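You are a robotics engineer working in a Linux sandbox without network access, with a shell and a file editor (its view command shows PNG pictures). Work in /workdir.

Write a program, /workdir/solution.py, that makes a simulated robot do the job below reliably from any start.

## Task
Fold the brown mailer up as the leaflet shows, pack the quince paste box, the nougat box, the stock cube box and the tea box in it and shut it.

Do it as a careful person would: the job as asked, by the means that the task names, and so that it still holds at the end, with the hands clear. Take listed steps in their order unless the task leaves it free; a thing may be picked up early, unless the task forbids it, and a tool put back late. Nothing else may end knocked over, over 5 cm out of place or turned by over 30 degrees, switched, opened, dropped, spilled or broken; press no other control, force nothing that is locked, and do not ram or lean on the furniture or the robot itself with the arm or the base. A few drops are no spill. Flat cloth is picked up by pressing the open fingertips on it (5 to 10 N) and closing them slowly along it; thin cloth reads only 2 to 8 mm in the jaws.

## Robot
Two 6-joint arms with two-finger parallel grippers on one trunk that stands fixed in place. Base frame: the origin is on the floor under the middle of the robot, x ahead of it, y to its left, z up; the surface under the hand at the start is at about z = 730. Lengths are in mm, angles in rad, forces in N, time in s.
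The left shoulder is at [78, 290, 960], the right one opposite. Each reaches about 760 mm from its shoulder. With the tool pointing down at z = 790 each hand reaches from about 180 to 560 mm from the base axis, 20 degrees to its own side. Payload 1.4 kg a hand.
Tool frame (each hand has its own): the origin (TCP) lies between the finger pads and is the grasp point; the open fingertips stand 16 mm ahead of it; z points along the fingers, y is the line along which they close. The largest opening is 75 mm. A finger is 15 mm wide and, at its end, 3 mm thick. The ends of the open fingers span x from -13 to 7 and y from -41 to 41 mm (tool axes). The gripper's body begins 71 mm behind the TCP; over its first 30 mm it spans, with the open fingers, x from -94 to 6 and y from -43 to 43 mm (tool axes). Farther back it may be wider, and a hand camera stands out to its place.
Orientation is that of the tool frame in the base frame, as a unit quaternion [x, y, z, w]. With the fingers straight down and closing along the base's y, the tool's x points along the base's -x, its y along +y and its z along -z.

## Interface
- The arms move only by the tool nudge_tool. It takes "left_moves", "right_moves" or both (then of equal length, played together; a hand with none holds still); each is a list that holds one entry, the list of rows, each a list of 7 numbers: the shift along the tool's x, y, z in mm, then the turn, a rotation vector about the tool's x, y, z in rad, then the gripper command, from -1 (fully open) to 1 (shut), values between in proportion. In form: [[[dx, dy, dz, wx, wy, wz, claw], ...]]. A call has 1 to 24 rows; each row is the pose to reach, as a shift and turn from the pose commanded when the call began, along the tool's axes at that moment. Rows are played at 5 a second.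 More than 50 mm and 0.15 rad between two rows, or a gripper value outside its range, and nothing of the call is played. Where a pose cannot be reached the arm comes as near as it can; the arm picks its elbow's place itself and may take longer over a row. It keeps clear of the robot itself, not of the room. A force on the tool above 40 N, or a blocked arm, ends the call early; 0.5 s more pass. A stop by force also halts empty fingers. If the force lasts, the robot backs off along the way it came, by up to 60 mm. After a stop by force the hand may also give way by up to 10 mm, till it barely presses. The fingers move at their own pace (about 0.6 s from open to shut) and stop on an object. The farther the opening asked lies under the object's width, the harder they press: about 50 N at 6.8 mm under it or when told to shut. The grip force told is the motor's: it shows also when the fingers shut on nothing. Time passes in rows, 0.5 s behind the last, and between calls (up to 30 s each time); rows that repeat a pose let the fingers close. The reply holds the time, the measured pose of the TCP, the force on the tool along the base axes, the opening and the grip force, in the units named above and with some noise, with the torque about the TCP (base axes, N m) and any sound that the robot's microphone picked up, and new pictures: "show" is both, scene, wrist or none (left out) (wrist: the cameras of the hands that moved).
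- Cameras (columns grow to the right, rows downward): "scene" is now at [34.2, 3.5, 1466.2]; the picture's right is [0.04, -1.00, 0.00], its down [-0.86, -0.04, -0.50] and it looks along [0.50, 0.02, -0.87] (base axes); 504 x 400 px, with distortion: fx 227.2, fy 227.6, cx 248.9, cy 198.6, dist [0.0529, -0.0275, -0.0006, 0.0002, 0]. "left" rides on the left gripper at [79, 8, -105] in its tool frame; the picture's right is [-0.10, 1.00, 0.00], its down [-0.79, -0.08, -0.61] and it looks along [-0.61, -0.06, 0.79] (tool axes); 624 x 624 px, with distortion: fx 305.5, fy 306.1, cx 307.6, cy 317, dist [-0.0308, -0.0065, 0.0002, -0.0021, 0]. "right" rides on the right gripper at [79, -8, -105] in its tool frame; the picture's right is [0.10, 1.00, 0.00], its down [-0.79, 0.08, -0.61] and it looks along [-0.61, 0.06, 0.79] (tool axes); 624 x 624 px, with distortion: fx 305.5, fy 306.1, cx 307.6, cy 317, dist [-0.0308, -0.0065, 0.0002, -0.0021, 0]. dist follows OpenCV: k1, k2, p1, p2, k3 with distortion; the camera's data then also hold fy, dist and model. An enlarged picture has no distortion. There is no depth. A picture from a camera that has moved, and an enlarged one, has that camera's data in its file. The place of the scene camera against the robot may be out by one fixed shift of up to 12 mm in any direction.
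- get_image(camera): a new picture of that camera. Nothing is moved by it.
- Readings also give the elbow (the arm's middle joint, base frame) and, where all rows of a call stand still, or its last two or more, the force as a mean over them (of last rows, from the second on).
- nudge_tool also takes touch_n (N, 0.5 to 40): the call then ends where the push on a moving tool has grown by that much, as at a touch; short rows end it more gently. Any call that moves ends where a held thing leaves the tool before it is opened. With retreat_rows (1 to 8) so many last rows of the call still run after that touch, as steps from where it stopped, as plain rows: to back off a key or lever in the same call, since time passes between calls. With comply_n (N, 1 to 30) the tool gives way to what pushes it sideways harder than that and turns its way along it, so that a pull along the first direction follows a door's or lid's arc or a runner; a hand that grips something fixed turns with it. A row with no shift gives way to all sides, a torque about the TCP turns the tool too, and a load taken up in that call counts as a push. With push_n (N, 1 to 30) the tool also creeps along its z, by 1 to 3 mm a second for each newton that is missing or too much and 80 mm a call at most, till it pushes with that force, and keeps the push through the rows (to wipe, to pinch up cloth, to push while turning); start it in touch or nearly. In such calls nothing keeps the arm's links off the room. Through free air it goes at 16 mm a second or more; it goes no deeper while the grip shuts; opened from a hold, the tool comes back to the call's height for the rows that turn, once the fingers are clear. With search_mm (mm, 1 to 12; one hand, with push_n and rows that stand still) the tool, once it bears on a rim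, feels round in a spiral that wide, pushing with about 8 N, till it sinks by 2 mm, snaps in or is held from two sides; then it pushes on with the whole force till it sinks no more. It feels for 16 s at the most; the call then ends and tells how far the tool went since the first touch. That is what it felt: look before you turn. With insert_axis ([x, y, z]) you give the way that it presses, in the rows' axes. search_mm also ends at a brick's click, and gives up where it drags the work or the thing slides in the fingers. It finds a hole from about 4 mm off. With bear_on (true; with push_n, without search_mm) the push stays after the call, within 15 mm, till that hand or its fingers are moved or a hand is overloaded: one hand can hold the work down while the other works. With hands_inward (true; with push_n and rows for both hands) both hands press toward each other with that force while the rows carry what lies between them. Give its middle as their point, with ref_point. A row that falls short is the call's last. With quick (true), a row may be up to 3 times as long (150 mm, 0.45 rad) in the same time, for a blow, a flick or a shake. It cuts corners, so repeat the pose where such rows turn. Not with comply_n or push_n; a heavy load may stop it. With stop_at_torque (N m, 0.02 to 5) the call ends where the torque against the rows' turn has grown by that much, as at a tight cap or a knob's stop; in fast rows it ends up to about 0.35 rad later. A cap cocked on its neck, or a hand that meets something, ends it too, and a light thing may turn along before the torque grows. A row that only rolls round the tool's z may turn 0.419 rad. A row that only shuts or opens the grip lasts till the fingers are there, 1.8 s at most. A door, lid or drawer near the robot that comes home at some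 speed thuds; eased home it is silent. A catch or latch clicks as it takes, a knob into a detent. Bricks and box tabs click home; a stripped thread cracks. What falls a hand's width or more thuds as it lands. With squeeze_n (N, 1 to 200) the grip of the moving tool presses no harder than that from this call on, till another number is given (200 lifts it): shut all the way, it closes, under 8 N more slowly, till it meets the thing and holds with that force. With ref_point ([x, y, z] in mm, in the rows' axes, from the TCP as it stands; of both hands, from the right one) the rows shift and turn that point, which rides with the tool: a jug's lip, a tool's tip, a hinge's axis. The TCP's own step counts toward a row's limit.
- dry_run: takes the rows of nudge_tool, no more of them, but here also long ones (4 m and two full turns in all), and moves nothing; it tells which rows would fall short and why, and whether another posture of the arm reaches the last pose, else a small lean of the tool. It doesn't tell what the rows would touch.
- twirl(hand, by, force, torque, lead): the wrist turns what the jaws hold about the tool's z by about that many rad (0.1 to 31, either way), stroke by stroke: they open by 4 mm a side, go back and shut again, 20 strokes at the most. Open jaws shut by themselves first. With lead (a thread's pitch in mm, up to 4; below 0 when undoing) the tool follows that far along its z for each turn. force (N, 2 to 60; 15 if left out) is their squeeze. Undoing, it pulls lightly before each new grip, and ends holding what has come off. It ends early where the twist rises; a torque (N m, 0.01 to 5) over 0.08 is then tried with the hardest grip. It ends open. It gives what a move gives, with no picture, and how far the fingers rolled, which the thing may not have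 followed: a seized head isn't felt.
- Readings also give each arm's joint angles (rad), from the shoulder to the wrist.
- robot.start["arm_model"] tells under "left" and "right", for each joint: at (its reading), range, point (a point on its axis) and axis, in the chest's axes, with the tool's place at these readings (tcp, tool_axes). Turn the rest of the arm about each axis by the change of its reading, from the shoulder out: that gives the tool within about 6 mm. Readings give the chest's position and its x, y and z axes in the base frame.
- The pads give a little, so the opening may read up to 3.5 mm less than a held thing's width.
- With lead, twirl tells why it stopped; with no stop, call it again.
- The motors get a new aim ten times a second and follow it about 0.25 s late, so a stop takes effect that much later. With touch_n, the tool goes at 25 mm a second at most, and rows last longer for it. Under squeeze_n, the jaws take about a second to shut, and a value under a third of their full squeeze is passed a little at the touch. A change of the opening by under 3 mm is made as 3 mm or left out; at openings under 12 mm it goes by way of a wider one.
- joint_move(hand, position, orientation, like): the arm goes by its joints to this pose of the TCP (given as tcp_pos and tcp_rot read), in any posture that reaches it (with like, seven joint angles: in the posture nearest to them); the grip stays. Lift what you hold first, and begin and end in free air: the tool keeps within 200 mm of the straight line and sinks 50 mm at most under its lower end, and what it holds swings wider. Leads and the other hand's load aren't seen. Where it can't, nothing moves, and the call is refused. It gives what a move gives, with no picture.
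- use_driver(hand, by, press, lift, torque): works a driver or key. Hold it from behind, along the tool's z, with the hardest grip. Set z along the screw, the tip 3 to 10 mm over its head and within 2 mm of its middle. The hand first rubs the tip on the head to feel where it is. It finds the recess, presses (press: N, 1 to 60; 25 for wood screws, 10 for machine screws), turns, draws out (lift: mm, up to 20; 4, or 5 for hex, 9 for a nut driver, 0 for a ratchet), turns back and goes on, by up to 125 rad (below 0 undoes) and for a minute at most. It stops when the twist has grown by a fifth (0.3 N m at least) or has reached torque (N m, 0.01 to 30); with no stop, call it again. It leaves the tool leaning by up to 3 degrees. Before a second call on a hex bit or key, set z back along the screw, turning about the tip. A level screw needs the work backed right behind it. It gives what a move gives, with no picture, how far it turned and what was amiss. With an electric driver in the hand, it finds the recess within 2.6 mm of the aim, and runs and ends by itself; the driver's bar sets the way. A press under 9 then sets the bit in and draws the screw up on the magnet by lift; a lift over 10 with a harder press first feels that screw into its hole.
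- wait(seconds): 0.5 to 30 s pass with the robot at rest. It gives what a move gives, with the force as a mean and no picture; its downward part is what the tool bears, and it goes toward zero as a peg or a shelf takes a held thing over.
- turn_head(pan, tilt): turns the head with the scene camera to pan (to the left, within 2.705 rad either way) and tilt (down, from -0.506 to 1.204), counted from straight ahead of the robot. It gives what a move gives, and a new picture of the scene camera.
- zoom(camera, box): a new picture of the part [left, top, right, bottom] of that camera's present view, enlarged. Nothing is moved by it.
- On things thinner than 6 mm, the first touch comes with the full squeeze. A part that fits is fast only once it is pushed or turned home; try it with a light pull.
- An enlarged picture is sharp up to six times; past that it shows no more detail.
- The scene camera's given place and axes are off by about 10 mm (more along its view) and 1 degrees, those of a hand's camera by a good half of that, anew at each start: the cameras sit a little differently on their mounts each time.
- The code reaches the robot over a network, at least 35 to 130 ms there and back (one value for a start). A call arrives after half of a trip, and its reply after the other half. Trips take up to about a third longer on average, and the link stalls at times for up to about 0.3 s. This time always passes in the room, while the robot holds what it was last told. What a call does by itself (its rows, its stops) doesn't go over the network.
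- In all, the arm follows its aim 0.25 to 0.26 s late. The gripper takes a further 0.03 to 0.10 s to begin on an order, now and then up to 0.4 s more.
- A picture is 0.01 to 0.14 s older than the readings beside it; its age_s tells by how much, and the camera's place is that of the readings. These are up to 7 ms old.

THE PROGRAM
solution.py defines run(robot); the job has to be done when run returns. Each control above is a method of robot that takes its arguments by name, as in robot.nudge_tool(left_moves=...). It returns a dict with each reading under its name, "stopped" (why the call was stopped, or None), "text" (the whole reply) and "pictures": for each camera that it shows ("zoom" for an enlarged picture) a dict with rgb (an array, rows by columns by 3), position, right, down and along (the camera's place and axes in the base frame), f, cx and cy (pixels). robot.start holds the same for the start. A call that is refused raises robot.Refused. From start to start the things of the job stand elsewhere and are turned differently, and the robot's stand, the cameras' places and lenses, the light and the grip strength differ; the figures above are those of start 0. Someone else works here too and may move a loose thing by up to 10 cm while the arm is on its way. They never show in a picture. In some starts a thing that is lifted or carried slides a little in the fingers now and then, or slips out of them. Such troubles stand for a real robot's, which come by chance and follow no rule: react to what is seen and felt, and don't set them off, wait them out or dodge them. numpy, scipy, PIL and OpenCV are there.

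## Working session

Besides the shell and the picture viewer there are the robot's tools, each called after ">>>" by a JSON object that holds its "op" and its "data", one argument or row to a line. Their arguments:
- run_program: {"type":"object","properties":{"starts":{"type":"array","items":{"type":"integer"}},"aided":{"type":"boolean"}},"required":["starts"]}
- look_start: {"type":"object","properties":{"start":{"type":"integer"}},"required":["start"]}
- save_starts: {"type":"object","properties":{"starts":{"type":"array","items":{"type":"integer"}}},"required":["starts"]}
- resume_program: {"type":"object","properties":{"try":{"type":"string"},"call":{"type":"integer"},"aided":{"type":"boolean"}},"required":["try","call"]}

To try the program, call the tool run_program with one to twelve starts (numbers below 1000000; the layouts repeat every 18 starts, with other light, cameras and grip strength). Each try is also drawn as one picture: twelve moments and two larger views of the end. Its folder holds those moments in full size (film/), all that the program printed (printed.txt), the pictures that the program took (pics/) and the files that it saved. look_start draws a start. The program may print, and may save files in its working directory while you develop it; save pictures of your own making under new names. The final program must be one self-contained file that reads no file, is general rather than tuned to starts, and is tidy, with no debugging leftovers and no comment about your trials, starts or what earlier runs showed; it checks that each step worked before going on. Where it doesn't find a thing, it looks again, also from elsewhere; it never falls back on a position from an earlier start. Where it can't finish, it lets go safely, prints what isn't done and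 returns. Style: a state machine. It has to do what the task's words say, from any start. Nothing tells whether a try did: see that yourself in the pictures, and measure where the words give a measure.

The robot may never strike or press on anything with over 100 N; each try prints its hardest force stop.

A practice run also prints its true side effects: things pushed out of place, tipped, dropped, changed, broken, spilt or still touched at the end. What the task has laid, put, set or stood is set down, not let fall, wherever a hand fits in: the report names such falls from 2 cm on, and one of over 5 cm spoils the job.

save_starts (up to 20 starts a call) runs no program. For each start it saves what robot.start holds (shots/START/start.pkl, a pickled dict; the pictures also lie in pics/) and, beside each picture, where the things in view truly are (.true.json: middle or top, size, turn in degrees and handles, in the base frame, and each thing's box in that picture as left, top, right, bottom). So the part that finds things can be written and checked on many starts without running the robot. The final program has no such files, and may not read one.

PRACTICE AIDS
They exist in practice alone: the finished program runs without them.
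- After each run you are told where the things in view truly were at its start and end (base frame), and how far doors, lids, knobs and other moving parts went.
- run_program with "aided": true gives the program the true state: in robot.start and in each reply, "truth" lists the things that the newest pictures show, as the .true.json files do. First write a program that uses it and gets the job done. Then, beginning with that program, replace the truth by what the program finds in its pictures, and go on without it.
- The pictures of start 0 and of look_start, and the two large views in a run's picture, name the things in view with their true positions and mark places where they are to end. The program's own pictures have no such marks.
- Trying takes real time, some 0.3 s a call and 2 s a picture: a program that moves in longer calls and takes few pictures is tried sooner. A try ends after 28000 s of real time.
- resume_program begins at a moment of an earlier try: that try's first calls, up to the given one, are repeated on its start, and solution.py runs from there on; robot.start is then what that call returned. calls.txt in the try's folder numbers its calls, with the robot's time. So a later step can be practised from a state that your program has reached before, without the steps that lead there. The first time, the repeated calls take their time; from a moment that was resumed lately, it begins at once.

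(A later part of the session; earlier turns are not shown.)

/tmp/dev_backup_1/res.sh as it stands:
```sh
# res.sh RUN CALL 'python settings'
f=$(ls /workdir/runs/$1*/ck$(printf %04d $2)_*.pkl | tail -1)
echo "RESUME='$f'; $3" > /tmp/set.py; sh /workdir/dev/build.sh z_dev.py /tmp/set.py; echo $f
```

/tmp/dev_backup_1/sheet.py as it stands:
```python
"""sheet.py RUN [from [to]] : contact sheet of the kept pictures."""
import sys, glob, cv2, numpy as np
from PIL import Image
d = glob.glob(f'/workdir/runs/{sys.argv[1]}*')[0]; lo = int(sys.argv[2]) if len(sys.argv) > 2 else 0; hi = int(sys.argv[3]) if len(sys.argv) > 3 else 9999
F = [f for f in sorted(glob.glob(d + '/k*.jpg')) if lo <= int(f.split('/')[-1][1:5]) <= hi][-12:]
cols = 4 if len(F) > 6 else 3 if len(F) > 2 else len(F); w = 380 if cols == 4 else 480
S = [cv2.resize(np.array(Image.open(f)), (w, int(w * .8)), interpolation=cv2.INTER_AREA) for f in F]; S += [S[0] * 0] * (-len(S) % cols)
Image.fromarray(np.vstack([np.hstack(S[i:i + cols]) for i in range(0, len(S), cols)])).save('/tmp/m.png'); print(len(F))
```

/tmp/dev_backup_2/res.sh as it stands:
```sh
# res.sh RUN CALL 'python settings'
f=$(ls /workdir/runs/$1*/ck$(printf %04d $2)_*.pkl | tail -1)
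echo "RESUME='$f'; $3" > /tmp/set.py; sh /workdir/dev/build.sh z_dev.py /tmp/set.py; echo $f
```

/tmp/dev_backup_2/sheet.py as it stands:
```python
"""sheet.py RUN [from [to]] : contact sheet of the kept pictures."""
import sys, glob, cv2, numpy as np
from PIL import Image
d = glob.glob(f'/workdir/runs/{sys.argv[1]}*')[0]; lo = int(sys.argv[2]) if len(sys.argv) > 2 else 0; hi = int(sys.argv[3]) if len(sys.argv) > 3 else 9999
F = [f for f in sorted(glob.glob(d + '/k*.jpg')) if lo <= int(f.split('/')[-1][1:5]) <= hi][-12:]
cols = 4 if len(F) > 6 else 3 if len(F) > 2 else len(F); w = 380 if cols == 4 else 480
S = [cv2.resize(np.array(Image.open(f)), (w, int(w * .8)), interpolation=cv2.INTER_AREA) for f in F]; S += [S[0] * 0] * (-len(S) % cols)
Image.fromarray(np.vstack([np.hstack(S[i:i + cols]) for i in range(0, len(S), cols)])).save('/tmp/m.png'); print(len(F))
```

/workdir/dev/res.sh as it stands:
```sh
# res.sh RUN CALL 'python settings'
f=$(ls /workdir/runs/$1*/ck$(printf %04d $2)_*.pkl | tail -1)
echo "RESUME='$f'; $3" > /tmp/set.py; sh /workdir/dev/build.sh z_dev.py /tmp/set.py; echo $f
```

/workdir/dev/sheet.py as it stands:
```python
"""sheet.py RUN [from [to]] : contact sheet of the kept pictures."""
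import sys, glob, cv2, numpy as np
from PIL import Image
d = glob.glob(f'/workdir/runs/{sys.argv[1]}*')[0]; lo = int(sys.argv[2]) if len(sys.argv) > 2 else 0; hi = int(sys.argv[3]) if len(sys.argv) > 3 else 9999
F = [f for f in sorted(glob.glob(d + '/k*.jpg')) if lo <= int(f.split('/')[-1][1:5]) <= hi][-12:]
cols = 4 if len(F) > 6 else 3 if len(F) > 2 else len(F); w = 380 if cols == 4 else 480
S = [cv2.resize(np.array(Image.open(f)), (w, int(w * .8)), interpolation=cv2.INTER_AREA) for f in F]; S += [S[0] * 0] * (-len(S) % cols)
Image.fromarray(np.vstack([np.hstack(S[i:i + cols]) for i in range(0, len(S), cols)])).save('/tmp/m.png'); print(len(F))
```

```bash
cd /workdir/dev; cut -c1-230 ../runs/120_start50/log.txt; python3 sheet.py 120
```

```text
== recover call 121 t=0 cpu=1
[125]   park l:1 w=74.9/0 lag=[ 1  0 -1] F=[3 1 0]
[126]   free r:10 w=18.4/0 lag=[-1  0 -2] F=[ 1  0 -2]
[127]   park r:13 w=74.9/0 lag=[-1 -1  3] F=[-2  3 -2]
      agree 0.638 [ 382.9 -139. ] base=63 back=33 front=0
      agree 0.906 [383.4 -60.2] base=-20 back=-9 front=0
      agree 0.638 [ 382.5 -138.1] base=62 back=33 front=0
      agree 0.958 [392.9 -58.8] base=50 back=-1 front=0
      agree 0.638 [ 382.9 -138.8] base=62 back=33 front=0
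      agree 0.958 [392.9 -58.8] base=50 back=-1 front=0
      agree 0.639 [ 382.4 -138.5] base=62 back=33 front=0
      agree 0.958 [392.9 -58.8] base=50 back=-1 front=0
      agree 0.696 [ 388.3 -144.8] base=73 back=28 front=62
      agree 0.885 [393.  -58.9] base=51 back=-1 front=62
      agree 0.350 [ 455.4 -158.5] base=-11 back=52 front=62
      agree 0.726 [414.7 -46.4] base=-26 back=53 front=62
      agree 0.431 [ 416.3 -135.9] base=-2 back=61 front=62
      agree 0.770 [414.6 -46.3] base=-26 back=34 front=62
[129]   locate [392.8 -59.1] turn 105.0 d=0.3 share=0.99 base=50 back=-1 | true [392.0, -41.0, 775.0] 14.0 50 
[130]   pinch_base r:22 w=2.2/57 lag=[-1  0  0] F=[-1 -1  1]
[131]   slide r:8 w=2.2/57 lag=[-3  1  0] F=[-2  1  0]
[132]   free r:9 w=18.4/0 lag=[ 0  1 -2] F=[ 0  1 -2]
[133]   park r:8 w=74.9/0 lag=[-2  0 -1] F=[-2  1 -2]
[134]   locate [ 406.1 -153.2] turn 105.2 d=4.5 share=0.98 base=50 | true [404.0, -135.0, 775.0] 14.0 50 
== lift call 134 t=248 cpu=3
[135]   approach l:19 w=0.0/40 lag=[-1  2  2] F=[-1  2  3]
[136]   locate [ 406.1 -153.3] turn 105.2 d=0.1 share=0.99 base=50 | true [404.0, -135.0, 775.0] 14.0 50 back=50
[137]   lift l:12 w=0.0/40 lag=[-6  3 -8] F=[ 1 -1 13]
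== walls call 137 t=256 cpu=3
[138]   pinch_base l:0 w=0.0/40 lag=[-5  3 -8] F=[ 1  0 13] r:20 w=2.2/57 lag=[ 0 -1 -1] F=[-1 -1  2]
[139]   walls l:10 w=0.0/39 lag=[-1  3 -4] F=[-1  1  6] r:16 w=2.2/57 lag=[-2  8  0] F=[-2 -2 10]
[140]   walls l:9 w=0.0/40 lag=[-1  0 -1] F=[ 1 -1 -2] r:0 w=2.2/57 lag=[-2  8  0] F=[-2 -2 11]
[141]   park l:16 w=74.9/0 lag=[-3  2  0] F=[ 0  0 -2] r:0 w=2.2/57 lag=[-2  8  0] F=[-3 -2 11]
[142]   walls r:17 w=2.2/57 lag=[ 0 -6 -6] F=[ 0  3 12]
[145]   walls r:56 w=2.2/57 lag=[-1 -3  2] F=[3 0 5]
[146]   locate [ 408.2 -158. ] turn 104.9 d=5.3 share=0.86 back=62 lid=1 | true [411.0, -160.0, 731.0] 14.0 0 back=63 front=91
== prop call 146 t=288 cpu=4
[147]   slide r:23 w=2.2/57 lag=[1 3 2] F=[1 0 3]
[148]   prop r:6 w=2.2/58 lag=[-1 -2 -1] F=[0 2 9]
[149]   locate [ 442.5 -108.2] turn 34.6 d=3.1 share=0.86 back=63 lid=1 | true [446.0, -110.0, 732.0] -56.0 0 back=63 front=60
[150]   approach l:16 w=0.0/41 lag=[0 1 0] F=[-1 -1  2] r:0 w=2.2/57 lag=[-1 -2 -1] F=[0 2 8]
[152]   prop l:24 w=0.0/40 lag=[-2 -1 -1] F=[ 2  1 -3] r:0 w=2.2/57 lag=[ 5 -4 -1] F=[2 1 8]
[153]   park l:16 w=74.9/0 lag=[ 0 -2 -1] F=[ 0  1 -2] r:0 w=2.2/57 lag=[ 5 -4 -1] F=[2 0 8]
[154]   let_go r:7 w=30.2/0 lag=[1 1 0] F=[ 0  3 -1]
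[155]   park r:15 w=74.9/0 lag=[ 0 -1 -1] F=[-1  0 -1]
[156]   locate [ 444.3 -113. ] turn 32.6 d=7.7 share=0.88 base=-0 back=37 lid=3 | true [448.0, -115.0, 732.0] -58.0 0 front=61
== ears call 156 t=316 cpu=4
[157] END [448.0, -115.0, 732.0] -58.0 0 front=61
time 316.0
7
```

View /workdir/runs/120_start50/film.png

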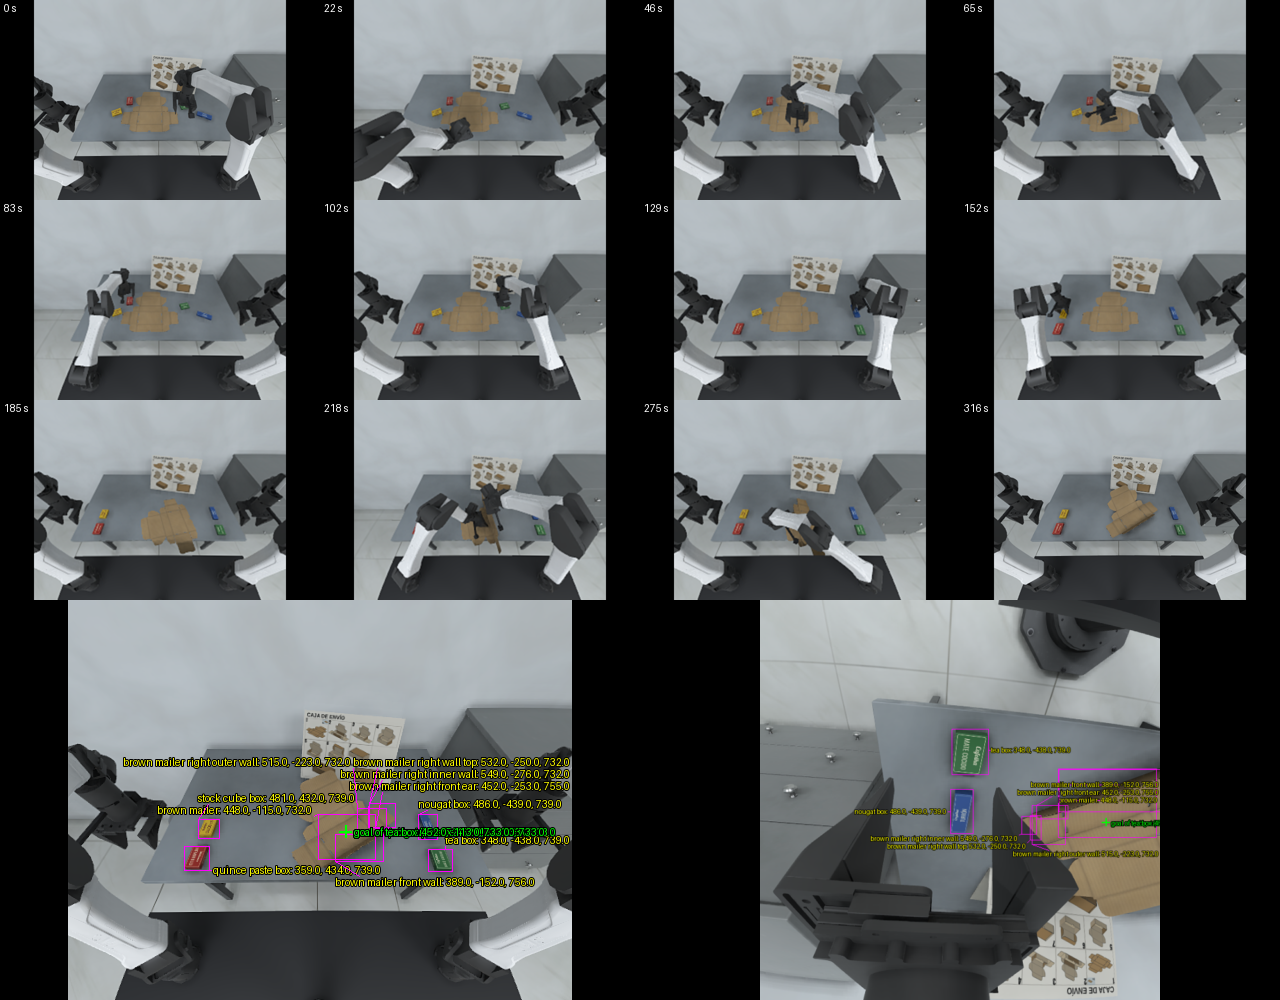

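View /tmp/m.png

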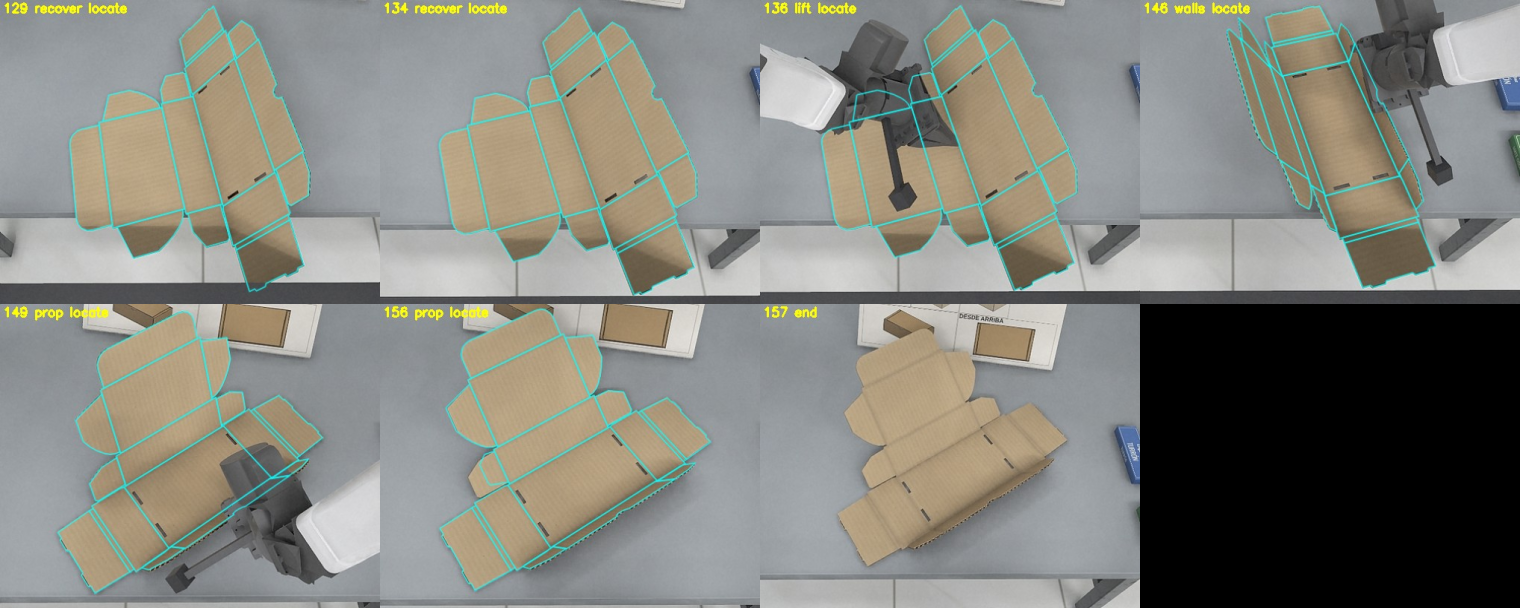

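```bash
cd /workdir/dev; cat h_poses.py; grep -h -A12 "== prop" ../runs/108_start39/log.txt ../runs/108_start42/log.txt ../runs/108_start44/log.txt | cut -c1-200
```

```text
# ---------------------------------------------------------------- tool poses on the mailer
# All are in the mailer's axes u, v, w and for work from its right side; angles are in degrees.

U = np.array([1.0, 0.0, 0.0])
TIP = (0, 0, 16)
SLACK = (0, 0, 0)


def touching(R, point, place):
    """The tool pose with orientation R that puts this point of the tool at the place."""
    return pose(R, np.array(place, float) - R @ np.array(point, float))


def tilted(azimuth, tilt, roll=0.0):
    """The tool pointing down, tilted toward the azimuth and then rolled about its own z."""
    return rot(np.array([sind(azimuth), -cosd(azimuth), 0]) * math.radians(tilt)) @ DOWN @ rot([0, 0, math.radians(roll)])


def facing(d, lean):
    """The tool pointing against the direction d, its tail and its camera leaning to the right."""
    return axes(-d * cosd(lean) - U * sind(lean), x=U)


def from_side(pitch, yaw):
    """The tool coming from the right, pitched down, its tail swung toward the front by yaw, its camera in front."""
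    return axes(np.array([-cosd(pitch), 0, -sind(pitch)]), x=np.array([0, -1.0, 0])) @ rot([0, -math.radians(yaw), 0])


def slope(angle):
    """The direction that rises toward the front by this angle."""
    return np.array([0, -cosd(angle), sind(angle)])


def swung(angle, r, off):
    """A point r along a flap that is folded by the angle and off behind it: how far out and how far in it lies."""
    return r * cosd(angle) + off * sind(angle), r * sind(angle) - off * cosd(angle)


def slot_key(v, lean, flip, du=0.0, w=-0.4):
    """One fingertip in a slot of the base."""
    R = axes(np.array([lean * sind(9), 0, -cosd(9)]), x=np.array([0, -flip, 0.0]))
    return touching(R, (0, -np.sign(R[2, 1]) * 8.4, 16), (91.7 + du, v, w))


def back_pin(w):
    """The shut fingertips over the flat back wall."""
    return touching(facing(slope(138), 0), TIP, (25, 75, w))


def front_edge(v, w):
    """One fingertip against the edge of the flat front wall."""
    R = facing(slope(80), 0)
    return touching(R, (0, -np.sign(R[2, 1]) * 25, 16), (35, v, w))


def front_grip(angle, u, r=24, tilt=0):
    """The front wall pinched r from its crease; the angles of the wall and the base count from the table."""
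    return touching(facing(slope(angle), 27), TIP, np.array([u, 56.5, 0]) + 113 * slope(tilt) + r * slope(angle))


def front_load(angle, force, moment=0, r=24):
    """The load at the pinch that brings this force and this folding moment to the front crease."""
    return np.r_[force, np.cross(-r * slope(angle), force) - moment * U]


def base_load(tilt, inward, lifting):
    """The force along the tilted base, toward the back crease, and across it."""
    return lifting * slope(tilt + 90) - inward * slope(tilt)


def prop_pose(angle, off=-6.5):
    """The shut fingertips on the inside of the back ear, to bend it backward."""
    out, inward = swung(angle, 44, off)
    R = from_side(37, np.interp(-angle, (60, 140), (0, -25)))
    return touching(R, (0, 0, 14), (95 + out, 60 - inward, np.interp(-angle, (10, 60), (7.5, 14))))


def ear_pose(end, wall, angle, off=6.5):
    """The shut fingertips on the outside of an ear of the back wall (end 1) or the front wall (end -1)."""
    out, inward = swung(angle, np.interp(angle, (-30, 20), (44, 38)), off)
    if end > 0:
        R = from_side(np.interp(angle, (-60, 0), (40, 44)), np.interp(angle, (0, 150), (2, 35)))
    else:
        R = from_side(np.interp(angle, (0, 90), (50, 70)), np.interp(angle, (0, 150), (10, 25)))
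    return touching(R, (0, 0, 14), (95 + out, end * (56.5 + 24 * cosd(wall) - inward * sind(wall)), 24 * sind(wall) + inward * cosd(wall)))


def ear_push(end, wall, angle):
    return np.array([-sind(angle), -end * cosd(angle) * sind(wall), cosd(angle) * cosd(wall)])


def inner_finger(R, opening):
    """The tip of that finger which is nearer to the middle of the mailer, or the upper one."""
    return 0, -np.sign(R[0, 1]) * (opening / 2 + 1.5), 15


def side_pose(outer, inner, opening=0):
    """One fingertip behind the inner wall; the angles of the outer and the inner wall count from flat."""
    out, up = swung(inner, np.interp(outer, (20, 70), (30, 16)), 3.5)
    u = 98.2 + 57.2 * cosd(outer) + 6.8 * cosd((outer + inner) / 2) + out
    w = 57.2 * sind(outer) + 6.8 * sind((outer + inner) / 2) + up
    R = from_side(np.clip(inner - 40, 35, 90), np.interp(inner, (0, 120), (10, 27)))
    return touching(R, inner_finger(R, opening), (u, -12, w))


def side_push(inner):
    return np.array([-sind(inner), 0, cosd(inner)])


def side_lever(outer, lean, off=0):
    """The lower one of the open fingertips behind the outer wall, the other one leaning clear of its top."""
    R = from_side(outer - lean, 27)
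    out, up = swung(outer, 46, 3 + off)
    return touching(R, np.multiply(inner_finger(R, 38), (1, -1, 1)), (98.2 + out, -12, up))


def side_fork(opening, w, tilt=0):
    """The fingers astride the side wall, the outer one against its top; tilted, the inner one leads at its foot."""
    return touching(from_side(90 + tilt, 27 - 0.7 * tilt), TIP, (100.5 - opening / 2 + (57 - w) * sind(tilt), -12, w))


def side_top(u, w):
    """The shut fingertips over the double wall."""
    return touching(from_side(90, 27), TIP, (u, 0, w))


def wing_pinch(angle, r=24):
    """A wing of the upright lid between the fingertips."""
    R = rot([0, 0, -math.radians(angle)]) @ axes(np.array([-cosd(35), 0, -sind(35)]), x=-UP)
    return touching(R, TIP, (87.1 + r * cosd(angle), 56.5 - r * sind(angle), 113 + 0.4 * (r - 24)))


def wing_pose(angle, opening=50, off=3.5, give=0.0, r=36):
    """The front fingertip behind a wing of the upright lid, the other one behind the lid."""
    R = rot([0, 0, -math.radians(3)]) @ axes(np.array([-cosd(25), 0, -sind(25)]), x=-UP)
    out, inward = swung(angle, r, off)
    return touching(R, (0, -np.sign(R[1, 1]) * (opening / 2 + 1.5), 15), (87.1 + out, 56.5 - give - inward, 115))


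def wing_push(angle):
    return np.array([-sind(angle), -cosd(angle), 0])


def on_lid(lid, back, off=HALF):
    """A point of the lid, so far back from the tuck's crease and off its middle plane; at angle 0 it is upright."""
    return np.array([0, 56.5, 57.3]) + (109.5 - back) * slope(90 - lid) + off * slope(180 - lid)


def on_tuck(lid, tuck, r, off=HALF):
    """A point of the tuck, r from its crease and off its middle plane."""
    return on_lid(lid, 0, 0) + r * slope(90 - lid - tuck) + off * slope(180 - lid - tuck)


def tuck_pinch(tuck, r=29):
    lid = -tuck / 22
    u = 5 + (r - 29) * math.tan(math.radians(27))
    return touching(facing(slope(90 - lid - tuck), 27), TIP, on_tuck(lid, tuck, r, 0) + u * U)


def tuck_load(tuck, moment, down, backward=0.0):
    return np.r_[0, backward, -down, np.cross(-29 * slope(90 - tuck), -down * UP) + moment * U]


def spanning(near, far):
    """The pose that puts the fingertips on these two points, and its opening."""
    y = unit(far - near)
    return touching(facing(np.array([0, -y[2], y[1]]), 33), (4, 0, 16), (near + far) / 2), np.linalg.norm(far - near)


def springing(angle, peak):
    """The share of its full moment with which a crease pushes back at this angle, once it was folded to the peak."""
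    return np.clip((angle - 0.57 * peak + 6) / (0.43 * peak + 6), 0, 1)


def corner_load(lid, tuck, near, far, on_near, on_far):
    """The load of two fingertips that press on the tuck and on the lid with these forces."""
    near_push, far_push = -on_near * slope(180 - lid - tuck), -on_far * slope(180 - lid)
    return np.r_[near_push + far_push, np.cross((near - far) / 2, near_push - far_push)]


def corner_press(lid, tuck, r, clear=0, off=0):
    """Pose, opening and load with one fingertip on the tuck and the other level with it, behind the lid or clear of it."""
    near, back = on_tuck(lid, tuck, r, HALF + off), min(66, -r * cosd(lid + tuck) / cosd(lid))
    far = on_lid(lid, back)
    far += (0, (far[2] - near[2]) * math.tan(math.radians(lid)) + clear, near[2] - far[2])
    on_near = 220 / r * springing(tuck, 86)
    on_far = 0 if clear else max(0, min(240, 17 * lid) - on_near * (r + 109.5 * cosd(tuck))) / (109.5 - back)
    load = corner_load(lid, tuck, near, far, on_near, on_far)
    if clear:
        far[1] = max(far[1], near[1] + 46)
    return *spanning(near, far), load


def corner_cradle(lid, tuck, share=1.0, moment=230):
    """Pose, opening and load with a fingertip on the tuck, with a share of the force that folds it, and one that bends the lid."""
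    back = np.interp(lid, (10, 35), (28, 40))
    near, far, on_near = on_tuck(lid, tuck, 34), on_lid(lid, back), 210 / 34 * share
    on_far = max(0, min(moment, 17 * lid) - on_near * (34 + 109.5 * cosd(tuck))) / (109.5 - back)
    return *spanning(near, far), corner_load(lid, tuck, near, far, on_near, on_far)


def lid_press(lid, pitch):
    """One fingertip on the lid, the other one swung round it by pitch."""
    far = on_lid(lid, 40)
    return spanning(far - 55 * slope(90 + pitch), far)[0]


LID_VIEW = touching(facing(UP, 42), TIP, (140, -10, 165))


def box_grasp(name, tilt, depth=14):
    """In the box's axes: the fingers across the box, the tail and the camera leaning toward -x by tilt."""
    R = rot([0, -math.radians(tilt), 0]) @ DOWN
    return touching(R, TIP, (4 * sind(tilt), 0, BOXES[name][2] / 2 - depth + 6 * abs(sind(tilt))))
== prop call 97 t=206 cpu=12
[98]   bring l:23 w=2.2 lag=[2 2 1] F=[0 0 4]
[99]   prop l:6 w=2.2 lag=[ 2 -4 -2] F=[ 0  1 10]
[100]   locate [440.1 104.8] turn -35.3 d=5.4 share=0.76 back=64 lid=-0 | true [439.0, 103.0, 732.0] -125.0 0 back=63 front=60 Rtop=1
[101]   approach l:0 w=2.2 lag=[ 2 -4 -2] F=[ 1  0 12] r:16 w=0.0 lag=[ 1 -1  0] F=[0 1 2]
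[103]   prop l:0 w=2.2 lag=[ 1 -3 -2] F=[ 1 -1 11] r:24 w=0.0 lag=[ 1 -1 -1] F=[-2  1 -1]
[104]   park l:0 w=2.2 lag=[ 1 -3 -2] F=[ 0  1 10] r:15 w=74.9 lag=[ 0 -1  0] F=[-1  2 -1]
[105]   let_go l:7 w=30.1 lag=[-1 -1  1] F=[ 0  2 -1]
[106]   park l:15 w=74.9 lag=[1 0 0] F=[ 4  0 -2]
[107]   locate [447.6 104.6] turn -33.5 d=8.7 share=0.78 base=-4 back=72 lid=-0 | true [446.0, 103.0, 736.0] -123.0 4 front=62
== ears call 107 t=234 cpu=13
[108]   approach r:20 w=40.0 lag=[-1 -2  1] F=[6 2 1]
[111]   locate [447.8 104.2] turn -33.4 d=0.4 share=0.69 base=-4 back=73 lid=-1 | true [446.0, 103.0, 736.0] -123.0 4 back=68 front=62 Rbe=-77
--
== prop call 122 t=225 cpu=13
[123]   bring r:23 w=2.2 lag=[1 2 3] F=[ 0 -2  1]
[124]   prop r:6 w=2.2 lag=[ 1 -2  0] F=[ 1  0 11]
[125]   locate [ 443.  -107.4] turn 35.2 d=3.9 share=0.83 back=64 lid=0 | true [438.0, -112.0, 732.0] -56.0 0 back=63 front=59 Ltop=1
[126]   approach l:16 w=0.0 lag=[-2 -1  0] F=[-1  0  2] r:0 w=2.2 lag=[ 1 -2 -1] F=[ 0 -1 13]
[127]   prop l:24 w=0.0 lag=[-1 -1 -1] F=[ 2  0 -2] r:0 w=2.2 lag=[ 1 -2 -1] F=[-1 -1 12]
[128]   park l:15 w=75.0 lag=[-1  0 -1] F=[1 1 0] r:0 w=2.2 lag=[ 1 -2 -1] F=[ 0 -2 12]
[129]   let_go r:7 w=30.2 lag=[ 1 -1 -1] F=[-1  2 -2]
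[130]   park r:15 w=75.0 lag=[-1 -1 -1] F=[-1 -1 -1]
[131]   locate [ 450.2 -106.1] turn 33.9 d=7.9 share=0.84 base=-4 back=73 lid=-1 | true [445.0, -110.0, 736.0] -57.0 4 front=62
== ears call 131 t=252 cpu=14
[132]   approach l:20 w=40.0 lag=[-1 -1  1] F=[-5  2  1]
[133]   locate [ 450.  -105.5] turn 33.9 d=0.6 share=0.76 base=-4 back=73 lid=-1 | true [445.0, -110.0, 736.0] -57.0 4 back=68 front=62 Lbe=-77
--
== prop call 156 t=294 cpu=17
[157]   bring l:23 w=2.1 lag=[2 2 1] F=[ 0 -1  2]
[158]   prop l:6 w=2.2 lag=[ 4 -3 -3] F=[1 2 6]
[159]   locate [439.1 104.9] turn -35.4 d=5.4 share=0.81 back=63 lid=1 | true [440.0, 106.0, 732.0] -124.0 0 back=63 front=60
[160]   approach l:0 w=2.2 lag=[ 4 -3 -3] F=[2 2 7] r:17 w=0.0 lag=[ 2  0 -2] F=[ 0 -1  2]
[162]   prop l:0 w=2.2 lag=[ 3 -4 -3] F=[0 1 7] r:24 w=0.0 lag=[ 1  1 -1] F=[-1  0 -2]
[163]   park l:0 w=2.2 lag=[ 3 -4 -3] F=[1 0 8] r:15 w=74.2 lag=[ 1 -1  1] F=[ 0  0 -1]
[164]   let_go l:7 w=30.1 lag=[-1  0  0] F=[-1  2 -1]
[165]   park l:15 w=74.8 lag=[ 1  1 -1] F=[0 1 0]
[166]   locate [444.3 105.4] turn -33.9 d=6.4 share=0.74 base=-4 back=73 lid=-1 | true [445.0, 107.0, 736.0] -123.0 4 front=62
== ears call 166 t=321 cpu=18
[167]   approach r:21 w=40.4 lag=[-3  0 -1] F=[4 1 0]
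[168]   locate [444.2 105.4] turn -33.9 d=0.1 share=0.72 base=-4 back=74 lid=-1 | true [445.0, 107.0, 736.0] -123.0 4 back=69 front=62 Rbe=-78
```

```bash
cd /workdir/dev; sh res.sh 120 146 "STOP='ears'; WATCH=('prop',); FINE={'prop':4}"; cat c_rig.py
```

```text
/workdir/runs/120_start50/ck0146_prop.pkl

# ---------------------------------------------------------------- both arms

class Trouble(Exception):
    """A step did not go as planned."""


def body_room(balls):
    """Clearance of the balls from the plate that carries the arms."""
    outside = np.c_[balls[:, 0] - 160, np.abs(balls[:, 2] - 842) - 12].clip(0)
    return (np.linalg.norm(outside, axis=1) - balls[:, 3]).min()


def room_between(a, b):
    return (np.linalg.norm(a[:, None, :3] - b[None, :, :3], axis=2) - a[:, None, 3] - b[None, :, 3]).min()


def wrench(force):
    """A force, with or without a moment, as six numbers."""
    return np.r_[force, np.zeros(6 - len(force))]


def row_of(start, aim, opening):
    step = inv(start) @ aim
    return [*step[:3, 3].tolist(), *log(step[:3, :3]).tolist(), 1 - opening / 37.5]


class Frame:
    """Axes in which tool poses and forces are given; with side -1 they are mirrored from right to left."""

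    def __init__(self, origin=np.eye(4), side=1):
        self.origin, self.side = origin @ np.diag([side, 1, 1, 1.0]), side

    def pose(self, T):
        return self.origin @ T @ np.diag([1, self.side, 1, 1.0])

    def load(self, force):
        R, force = self.origin[:3, :3], wrench(force)
        return np.r_[R @ force[:3], self.side * R @ force[3:]]


class Track:
    """A motion of one hand under construction: rows of joint readings, finger opening and fingertip force."""

    def __init__(self, arm, frame=Frame()):
        self.arm, self.frame, self.rows = arm, frame, []
        self.q, self.opening, self.force = arm.q, arm.opening, arm.force

    def add(self, q, opening=None, force=None):
        self.q = q
        self.opening = self.opening if opening is None else opening
        self.force = self.force if force is None else force
        self.rows.append((self.q, self.opening, self.force))
        return self

    def hold(self, rows=1, opening=None):
        for _ in range(rows):
            self.add(self.q, opening)
        return self

    def press(self, force, rows=3):
        """Changes the force evenly, staying in place."""
        for f in np.linspace(self.force, self.frame.load(force), rows + 1)[1:]:
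            self.add(self.q, force=f)
        return self

    def line(self, *poses, step=30.0, turn=0.11, opening=None, force=None):
        """Straight lines through the poses; the opening and the force change evenly along the first one."""
        for B in map(self.frame.pose, poses):
            A, first = self.arm.tool(self.q), np.r_[self.opening, self.force]
            last = np.r_[self.opening if opening is None else opening, self.force if force is None else self.frame.load(force)]
            distance, angle = gap(A, B)
            n = max(1, math.ceil(max(distance / step, angle / turn) - 1e-3))
            for i in range(1, n + 1):
                q, miss = self.arm.solve(blend(A, B, i / n), self.q)
                if miss > 3:
                    raise Trouble(f"the {self.arm.hand} hand cannot reach {B[:3, 3].round()}")
                now = first + (last - first) * i / n
                self.add(q, now[0], now[1:])
        return self

    def swing(self, goal, opening=None):
        """A move joint by joint to a pose or to joint readings."""
        if np.shape(goal) == (4, 4):
            T = self.frame.pose(goal)
            goal, miss = self.arm.solve(T)
            if miss > 3:
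                raise Trouble(f"the {self.arm.hand} hand cannot reach {T[:3, 3].round()}")
        first = self.q
        tools = [self.arm.nominal(first + (goal - first) * t) for t in np.linspace(0, 1, 9)]
        pace = max(max(d / 38, a / 0.115) for d, a in (gap(A, B) for A, B in zip(tools, tools[1:])))
        n = max(1, math.ceil(8 * max(pace, np.abs(goal - first).max() / 8 / 0.2)))
        for i in range(1, n + 1):
            self.add(first + (goal - first) * i / n, opening)
        return self


class Rig:
    """Sends tracks to the robot, making up for joint friction, and takes pictures."""

    def __init__(self, robot):
        self.robot, self.reply, self.clicks = robot, robot.start, 0
        self.arms = {hand: Arm(hand, robot.start) for hand in SIDE}
        self.scene = {k: v for k, v in robot.start["pictures"]["scene"].items() if k != "rgb"}
        self.size = robot.start["pictures"]["scene"]["rgb"].shape[1::-1]
        self.eye, self.white = camera_pose(self.scene), {}      # the table's tint in each hand's camera

    def track(self, hand, frame=Frame()):
        return Track(self.arms[hand], frame)

    def play(self, *tracks, show=None, carrying=False):
        """Plays the tracks together; raises Trouble where a call is stopped or falls short.

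        Card that gives way between the fingers stops a call like a dropped thing, a crease that snaps stops it like a
        blow, and a single row may be out of reach; a few times over, the rows then go on."""
        tracks = [t for t in tracks if t.rows]
        sent = {hand: arm.aim for hand, arm in self.arms.items()}
        rows, patience = self.aims(tracks), 8
        while rows:
            part = self.in_steps(sent, rows)
            moves = {hand + "_moves": [[row_of(sent[hand], *row[hand]) for row, _ in part]] for hand in rows[0]}
            rows = rows[part[-1][1]:]
            self.reply = self.listen(self.robot.nudge_tool(**moves, show=show if show and not rows else "none"))
            sent.update({hand: aim for hand, (aim, _) in part[-1][0].items()})
            why = self.reply["stopped"] or "".join(re.findall("out of reach.*", self.reply["text"]))
            if not why:
                continue
            self.anchor(*SIDE)
            row, costs = re.search(r"row (\d+)", why), {"out of reach": 3} if carrying else {"out of reach": 2, "held thing": 1, "force": 4}
            patience -= next((cost for word, cost in costs.items() if word in why and row), 9)
            if patience < 0:
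                self.take_over()
                raise Trouble("a move was cut short: " + why)
            sent = {hand: read_pose(self.reply, hand) for hand in SIDE}
            played = [row for row, _ in part]
            nearest = np.argmin([max(gap(sent[hand], aim)[0] for hand, (aim, _) in row.items()) for row in played[:int(row.group(1))]])
            first = nearest if "force" in why else min(int(row.group(1)), len(played) - 1)
            still = {hand: (arm.aim, arm.opening) for hand, arm in self.arms.items()}
            rows = [{**still, **row} for row in played[first:] + rows]
        return self.reply

    @staticmethod
    def in_steps(sent, rows):
        """The first rows cut into steps that a row may take, each with the number of rows done by it."""
        part, before = [], sent
        for done, row in enumerate(rows):
            n = math.ceil(max(max(d / 48, a / 0.143, 1) for d, a in (gap(before[hand], row[hand][0]) for hand in row)))
            part += [({hand: (blend(before[hand], aim, j / n), w) for hand, (aim, w) in row.items()}, done + (j == n))
                     for j in range(1, n + 1)]
            before = {hand: aim for hand, (aim, _) in row.items()}
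        return part[:24]

    @staticmethod
    def aims(tracks):
        """Row by row, the pose and opening to command for each hand."""
        rows = []
        for i in range(max((len(t.rows) for t in tracks), default=0)):
            for track in tracks:
                arm = track.arm
                arm.q, arm.opening, arm.force = track.rows[min(i, len(track.rows) - 1)]
                q = arm.q + arm.strain(arm.q, arm.force) + arm.trim
                arm.lead = np.clip(arm.lead + (q - arm.sent) / (0.5 * FRICTION), -1, 1)
                arm.sent, arm.aim = q, arm.nominal(q + FRICTION * arm.lead)
            rows.append({t.arm.hand: (t.arm.aim, t.arm.opening) for t in tracks})
        return rows

    def listen(self, reply):
        self.clicks += sum(line.count("click") for line in reply["text"].split("\n") if line.startswith("heard"))
        return reply

    def rest(self, seconds):
        self.reply = self.listen(self.robot.wait(seconds=seconds))

    def anchor(self, *hands):
        """Commands the poses last read: rows count from the pose commanded, which is not told at the start or after a stop."""
        for hand in hands:
            try:
                self.listen(self.robot.joint_move(hand=hand, position=self.reply[hand + "_tcp_pos"],
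                                                  orientation=self.reply[hand + "_tcp_rot"], like=self.reply[hand + "_joint angles"]))
            except self.robot.Refused:
                pass

    def take_over(self):
        """Goes on from where the arms read to be."""
        for arm in self.arms.values():
            arm.q, arm.aim = arm.read_joints(self.reply), read_pose(self.reply, arm.hand)
            arm.sent, arm.lead, arm.force, arm.trim = arm.q, np.zeros(6), np.zeros(6), np.zeros(6)

    def correct(self, hand, gain=0.7):
        """From the next row on, aims the joints past their goals by a share of what they last fell short."""
        arm = self.arms[hand]
        arm.trim = np.clip(arm.trim + gain * (arm.q - arm.read_joints(self.reply)), -TRIM, TRIM)

    def where(self, hand):
        """The true pose of the tool by the last readings."""
        arm = self.arms[hand]
        return arm.tool(arm.read_joints(self.reply))

    def width(self, hand):
        return self.reply[hand + "_gripper_width"]

    def squeezes(self, hand):
        return self.reply[hand + "_finger_force"] > 10

    def lag(self, hand):
        """How far the tool is from where it is wanted."""
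        return self.where(hand)[:3, 3] - self.arms[hand].tool()[:3, 3]

    def look(self, points, margin=20.0):
        """An enlarged scene picture that holds these points."""
        corners = np.concatenate([np.reshape(points, (-1, 3)) + d for d in np.r_[np.eye(3), -np.eye(3)] * margin])
        xy = project(self.scene, self.eye, corners)
        size = np.array(self.size, float)
        half = size / 2 * np.clip((np.ptp(xy, axis=0) / size).max(), 1 / 6, 1)
        middle = np.clip((xy.min(0) + xy.max(0)) / 2, half, size - half)
        box = np.r_[middle - half, middle + half].round().astype(int).tolist()
        balls = np.concatenate([arm.balls(arm.q, arm.opening) for arm in self.arms.values()])
        return View(self.robot.zoom(camera="scene", box=box)["pictures"]["zoom"], self.eye, balls)

    def hand_view(self, hand):
        """The picture of that hand's camera in the last reply."""
        arm = self.arms[hand]
        view = View(self.reply["pictures"][hand], self.where(hand) @ arm.lens, white=self.white.get(hand))
        view.joints = arm.read_joints(self.reply)
        return view
```

>>> {"op": "resume_program", "data": {
  "try": "120_start50",
  "call": 146,
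  "aided": true
}}

```text
start 50: the program ran to its end; ended at 330 s after 59 calls; force stops 0; side effects: none; picture: runs/121_start50/film.png
truly, at the start (base frame, mm): brown mailer middle [448.0, 68.0, 731.0], turned -90.0 degrees; quince paste box middle [609.0, 252.0, 739.0], turned -175.0 degrees; brown mailer inside top [452.0, 68.0, 733.0], turned -90.0 degrees; nougat box middle [464.0, -359.0, 739.0], turned -113.0 degrees; stock cube box middle [495.0, 337.0, 739.0], turned 114.0 degrees; tea box middle [554.0, -218.0, 739.0], turned 103.0 degrees; brown mailer right inner wall middle [448.0, -122.0, 731.0], turned to 0.0 degrees (shut 90.0, open 0.0); brown mailer right front ear middle [364.0, -52.0, 731.0], turned to -0.0 degrees (shut 90.0, open 0.0); brown mailer right wall top middle [448.0, -91.0, 731.0], turned to 0.0 degrees (shut 90.0, open 0.0); brown mailer right outer wall middle [448.0, -59.0, 731.0], turned to -0.0 degrees (shut 90.0, open 0.0); brown mailer right back ear middle [532.0, -52.0, 731.0], turned to 0.0 degrees (shut 90.0, open 0.0); brown mailer front wall middle [363.0, 68.0, 731.0], turned to 0.0 degrees (shut 90.0, open 0.0); brown mailer back wall middle [533.0, 68.0, 731.0], turned to -0.0 degrees (shut 90.0, open 0.0); brown mailer right lid wing middle [617.0, -40.0, 731.0], turned to 0.0 degrees (shut 90.0, open 0.0); brown mailer left inner wall middle [449.0, 258.0, 731.0], turned to 0.0 degrees (shut 90.0, open 0.0); brown mailer left front ear middle [365.0, 188.0, 731.0], turned to -0.0 degrees (shut 90.0, open 0.0)
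truly, at the end (base frame, mm): brown mailer middle [449.0, -116.0, 732.0], turned -59.0 degrees; quince paste box middle [359.0, 434.0, 739.0], turned 179.0 degrees; brown mailer inside top [452.0, -114.0, 733.0], turned -59.0 degrees; nougat box middle [486.0, -439.0, 739.0], turned 179.0 degrees; stock cube box middle [481.0, 432.0, 739.0], turned -1.0 degrees; tea box middle [348.0, -438.0, 739.0], turned -1.0 degrees; brown mailer right front ear middle [451.0, -255.0, 755.0], turned to -0.0 degrees (shut 90.0, open 0.0); brown mailer front wall middle [389.0, -153.0, 756.0], turned to 60.7 degrees (shut 90.0, open 0.0); brown mailer right inner wall middle [547.0, -279.0, 732.0], turned to -0.1 degrees (shut 90.0, open 0.0); brown mailer right wall top middle [531.0, -252.0, 732.0], turned to -0.1 degrees (shut 90.0, open 0.0); brown mailer right outer wall middle [514.0, -225.0, 732.0], turned to 0.6 degrees (shut 90.0, open 0.0)
truly, parts that move: brown mailer right inner wall turns from 90 (shut) to 0 (open) degrees: 0 at the start, -0.2 to 0 on the way, -0.1 at the end; brown mailer right front ear turns from 90 (shut) to 0 (open) degrees: -0 at the start, -0 to -0 on the way, -0 at the end; brown mailer right wall top turns from 90 (shut) to 0 (open) degrees: 0 at the start, -0.2 to 0 on the way, -0.1 at the end; brown mailer right outer wall turns from 90 (shut) to 0 (open) degrees: -0 at the start, -2.3 to 1.4 on the way, 0.6 at the end; brown mailer right back ear turns from 90 (shut) to 0 (open) degrees: 0 at the start, 0 to 0.1 on the way, 0.1 at the end; brown mailer front wall turns from 90 (shut) to 0 (open) degrees: 0 at the start, -3.9 to 120.8 on the way, 60.7 at the end; brown mailer back wall turns from 90 (shut) to 0 (open) degrees: -0 at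 the start, -0 to 138.9 on the way, 32.7 at the end; brown mailer right lid wing turns from 90 (shut) to 0 (open) degrees: 0 at the start, 0 to 0.1 on the way, 0.1 at the end
```

```bash
cd /workdir/dev; cut -c1-200 ../runs/121_start50/log.txt | sed -n 14,80p; cat sheet.py; python3 sheet.py 121 166 196
```

```text
[159]   prop r:4 w=2.2/57 lag=[-2 -1  1] F=[1 1 7]
[160]   watch [445.0, -110.0, 732.0] -57.0 0 back=63 front=66
[161]   prop r:2 w=2.2/57 lag=[-2 -3 -1] F=[-1  2  8]
[162]   watch [444.0, -110.0, 731.0] -56.0 0 back=63 front=60
[163]   locate [ 440.7 -108. ] turn 34.6 d=2.1 share=0.90 back=64 lid=1 | true [444.0, -110.0, 731.0] -56.0 0 back=63 front=60
[164]   approach l:4 w=0.0/41 lag=[-1 -1  1] F=[ 0 -1 -1] r:0 w=2.2/57 lag=[-2 -3 -1] F=[-1  2  7]
[165]   watch [444.0, -110.0, 732.0] -56.0 0 back=63 front=60
[166]   approach l:4 w=0.0/40 lag=[ 0 -1  0] F=[0 3 0] r:0 w=2.2/57 lag=[-2 -3 -1] F=[-1  1  8]
[167]   watch [444.0, -110.0, 732.0] -56.0 0 back=63 front=60
[168]   approach l:4 w=0.0/40 lag=[ 1 -1  0] F=[ 1  3 -2] r:0 w=2.2/57 lag=[-2 -3 -1] F=[0 1 8]
[169]   watch [444.0, -110.0, 732.0] -56.0 0 back=63 front=60
[170]   approach l:4 w=0.0/41 lag=[3 1 0] F=[-1  1  3] r:0 w=2.2/57 lag=[-2 -4 -1] F=[-1  1  8]
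[171]   watch [444.0, -110.0, 732.0] -56.0 0 back=63 front=60
[172]   prop l:4 w=0.0/41 lag=[0 1 0] F=[-2  1  2] r:0 w=2.2/57 lag=[-2 -4 -1] F=[-1  1  9]
[173]   watch [444.0, -110.0, 732.0] -56.0 0 back=63 front=60
[174]   prop l:4 w=0.0/41 lag=[ 0 -8  3] F=[-4 -5  3] r:0 w=2.2/57 lag=[-2 -3 -1] F=[0 3 6]
[175]   watch [445.0, -110.0, 735.0] -57.0 4 back=58 front=63 Lbe=-30
[176]   prop l:4 w=0.0/40 lag=[  1 -10   8] F=[-3 -5  2] r:0 w=2.2/57 lag=[ 3 -2  1] F=[-1  4  4]
[177]   watch [453.0, -119.0, 733.0] -60.0 1 back=27 front=59 Lbe=-9 Lwing=8 lid=1
[178]   prop l:4 w=0.0/41 lag=[-8 -3  2] F=[-6  0  3] r:0 w=2.5/58 lag=[14 -8 -1] F=[3 2 7]
[179]   watch [455.0, -138.0, 731.0] -64.0 0 back=18 front=60 Lbe=-1 Lwing=14
[180]   prop l:4 w=0.0/41 lag=[ 4 -3  3] F=[ 1  2 -1] r:0 w=2.2/57 lag=[ 9 -6 -1] F=[ 4 -1  8]
[181]   watch [452.0, -129.0, 732.0] -61.0 0 back=19 front=60 Lbe=-2
[182]   prop l:4 w=0.0/40 lag=[-1  0 -1] F=[ 2  0 -4] r:0 w=2.2/57 lag=[ 9 -6 -1] F=[4 0 8]
[183]   watch [452.0, -128.0, 732.0] -61.0 0 back=32 front=60 Lbe=-3
[184]   park l:4 w=74.9/0 lag=[ 1  0 -1] F=[ 2  1 -2] r:0 w=2.2/57 lag=[ 9 -6 -1] F=[2 1 7]
[185]   watch [452.0, -128.0, 732.0] -61.0 0 back=32 front=60 Lbe=-3
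[186]   park l:4 w=74.9/0 lag=[-1  0 -1] F=[ 0  2 -3] r:0 w=2.2/57 lag=[ 9 -6 -1] F=[3 0 8]
[187]   watch [452.0, -128.0, 732.0] -61.0 0 back=32 front=60 Lbe=-3
[188]   park l:4 w=74.9/0 lag=[ 1  1 -1] F=[ 0  0 -2] r:0 w=2.2/57 lag=[ 8 -6 -1] F=[3 0 9]
[189]   watch [452.0, -128.0, 732.0] -61.0 0 back=32 front=60 Lbe=-3
[190]   park l:4 w=74.9/0 lag=[ 1  2 -3] F=[ 2  2 -1] r:0 w=2.2/57 lag=[ 8 -6 -1] F=[3 0 8]
[191]   watch [452.0, -128.0, 732.0] -61.0 0 back=32 front=60 Lbe=-3
[192]   let_go r:4 w=30.2/0 lag=[4 4 5] F=[ 1  0 -1]
[193]   watch [449.0, -116.0, 732.0] -59.0 0 back=33 front=61 Lbe=-3
[194]   let_go r:3 w=30.2/0 lag=[3 1 1] F=[0 2 0]
[195]   watch [449.0, -116.0, 732.0] -59.0 0 back=33 front=61 Lbe=-3
[196]   park r:4 w=74.9/0 lag=[-2  0 -1] F=[-1 -1 -1]
[197]   watch [449.0, -116.0, 732.0] -59.0 0 back=33 front=61
[198]   park r:4 w=74.9/0 lag=[-1  0 -1] F=[-2 -2  0]
[199]   watch [449.0, -116.0, 732.0] -59.0 0 back=33 front=61
[200]   park r:4 w=74.9/0 lag=[-1 -1  0] F=[-2  0 -1]
[201]   watch [449.0, -116.0, 732.0] -59.0 0 back=33 front=61
[202]   park r:3 w=74.9/0 lag=[ 0  0 -1] F=[-4 -1 -3]
[203]   watch [449.0, -116.0, 732.0] -59.0 0 front=61
[204]   locate [ 444.8 -114.3] turn 31.9 d=10.9 share=0.88 base=-0 back=31 lid=2 | true [449.0, -116.0, 732.0] -59.0 0 front=61
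== ears call 204 t=330 cpu=3
[205] END [449.0, -116.0, 732.0] -59.0 0 front=61
time 330.1
"""sheet.py RUN [from [to]] : contact sheet of the kept pictures."""
import sys, glob, cv2, numpy as np
from PIL import Image
d = glob.glob(f'/workdir/runs/{sys.argv[1]}*')[0]; lo = int(sys.argv[2]) if len(sys.argv) > 2 else 0; hi = int(sys.argv[3]) if len(sys.argv) > 3 else 9999
F = [f for f in sorted(glob.glob(d + '/k*.jpg')) if lo <= int(f.split('/')[-1][1:5]) <= hi][-12:]
cols = 4 if len(F) > 6 else 3 if len(F) > 2 else len(F); w = 380 if cols == 4 else 480
S = [cv2.resize(np.array(Image.open(f)), (w, int(w * .8)), interpolation=cv2.INTER_AREA) for f in F]; S += [S[0] * 0] * (-len(S) % cols)
Image.fromarray(np.vstack([np.hstack(S[i:i + cols]) for i in range(0, len(S), cols)])).save('/tmp/m.png'); print(len(F))
12
```

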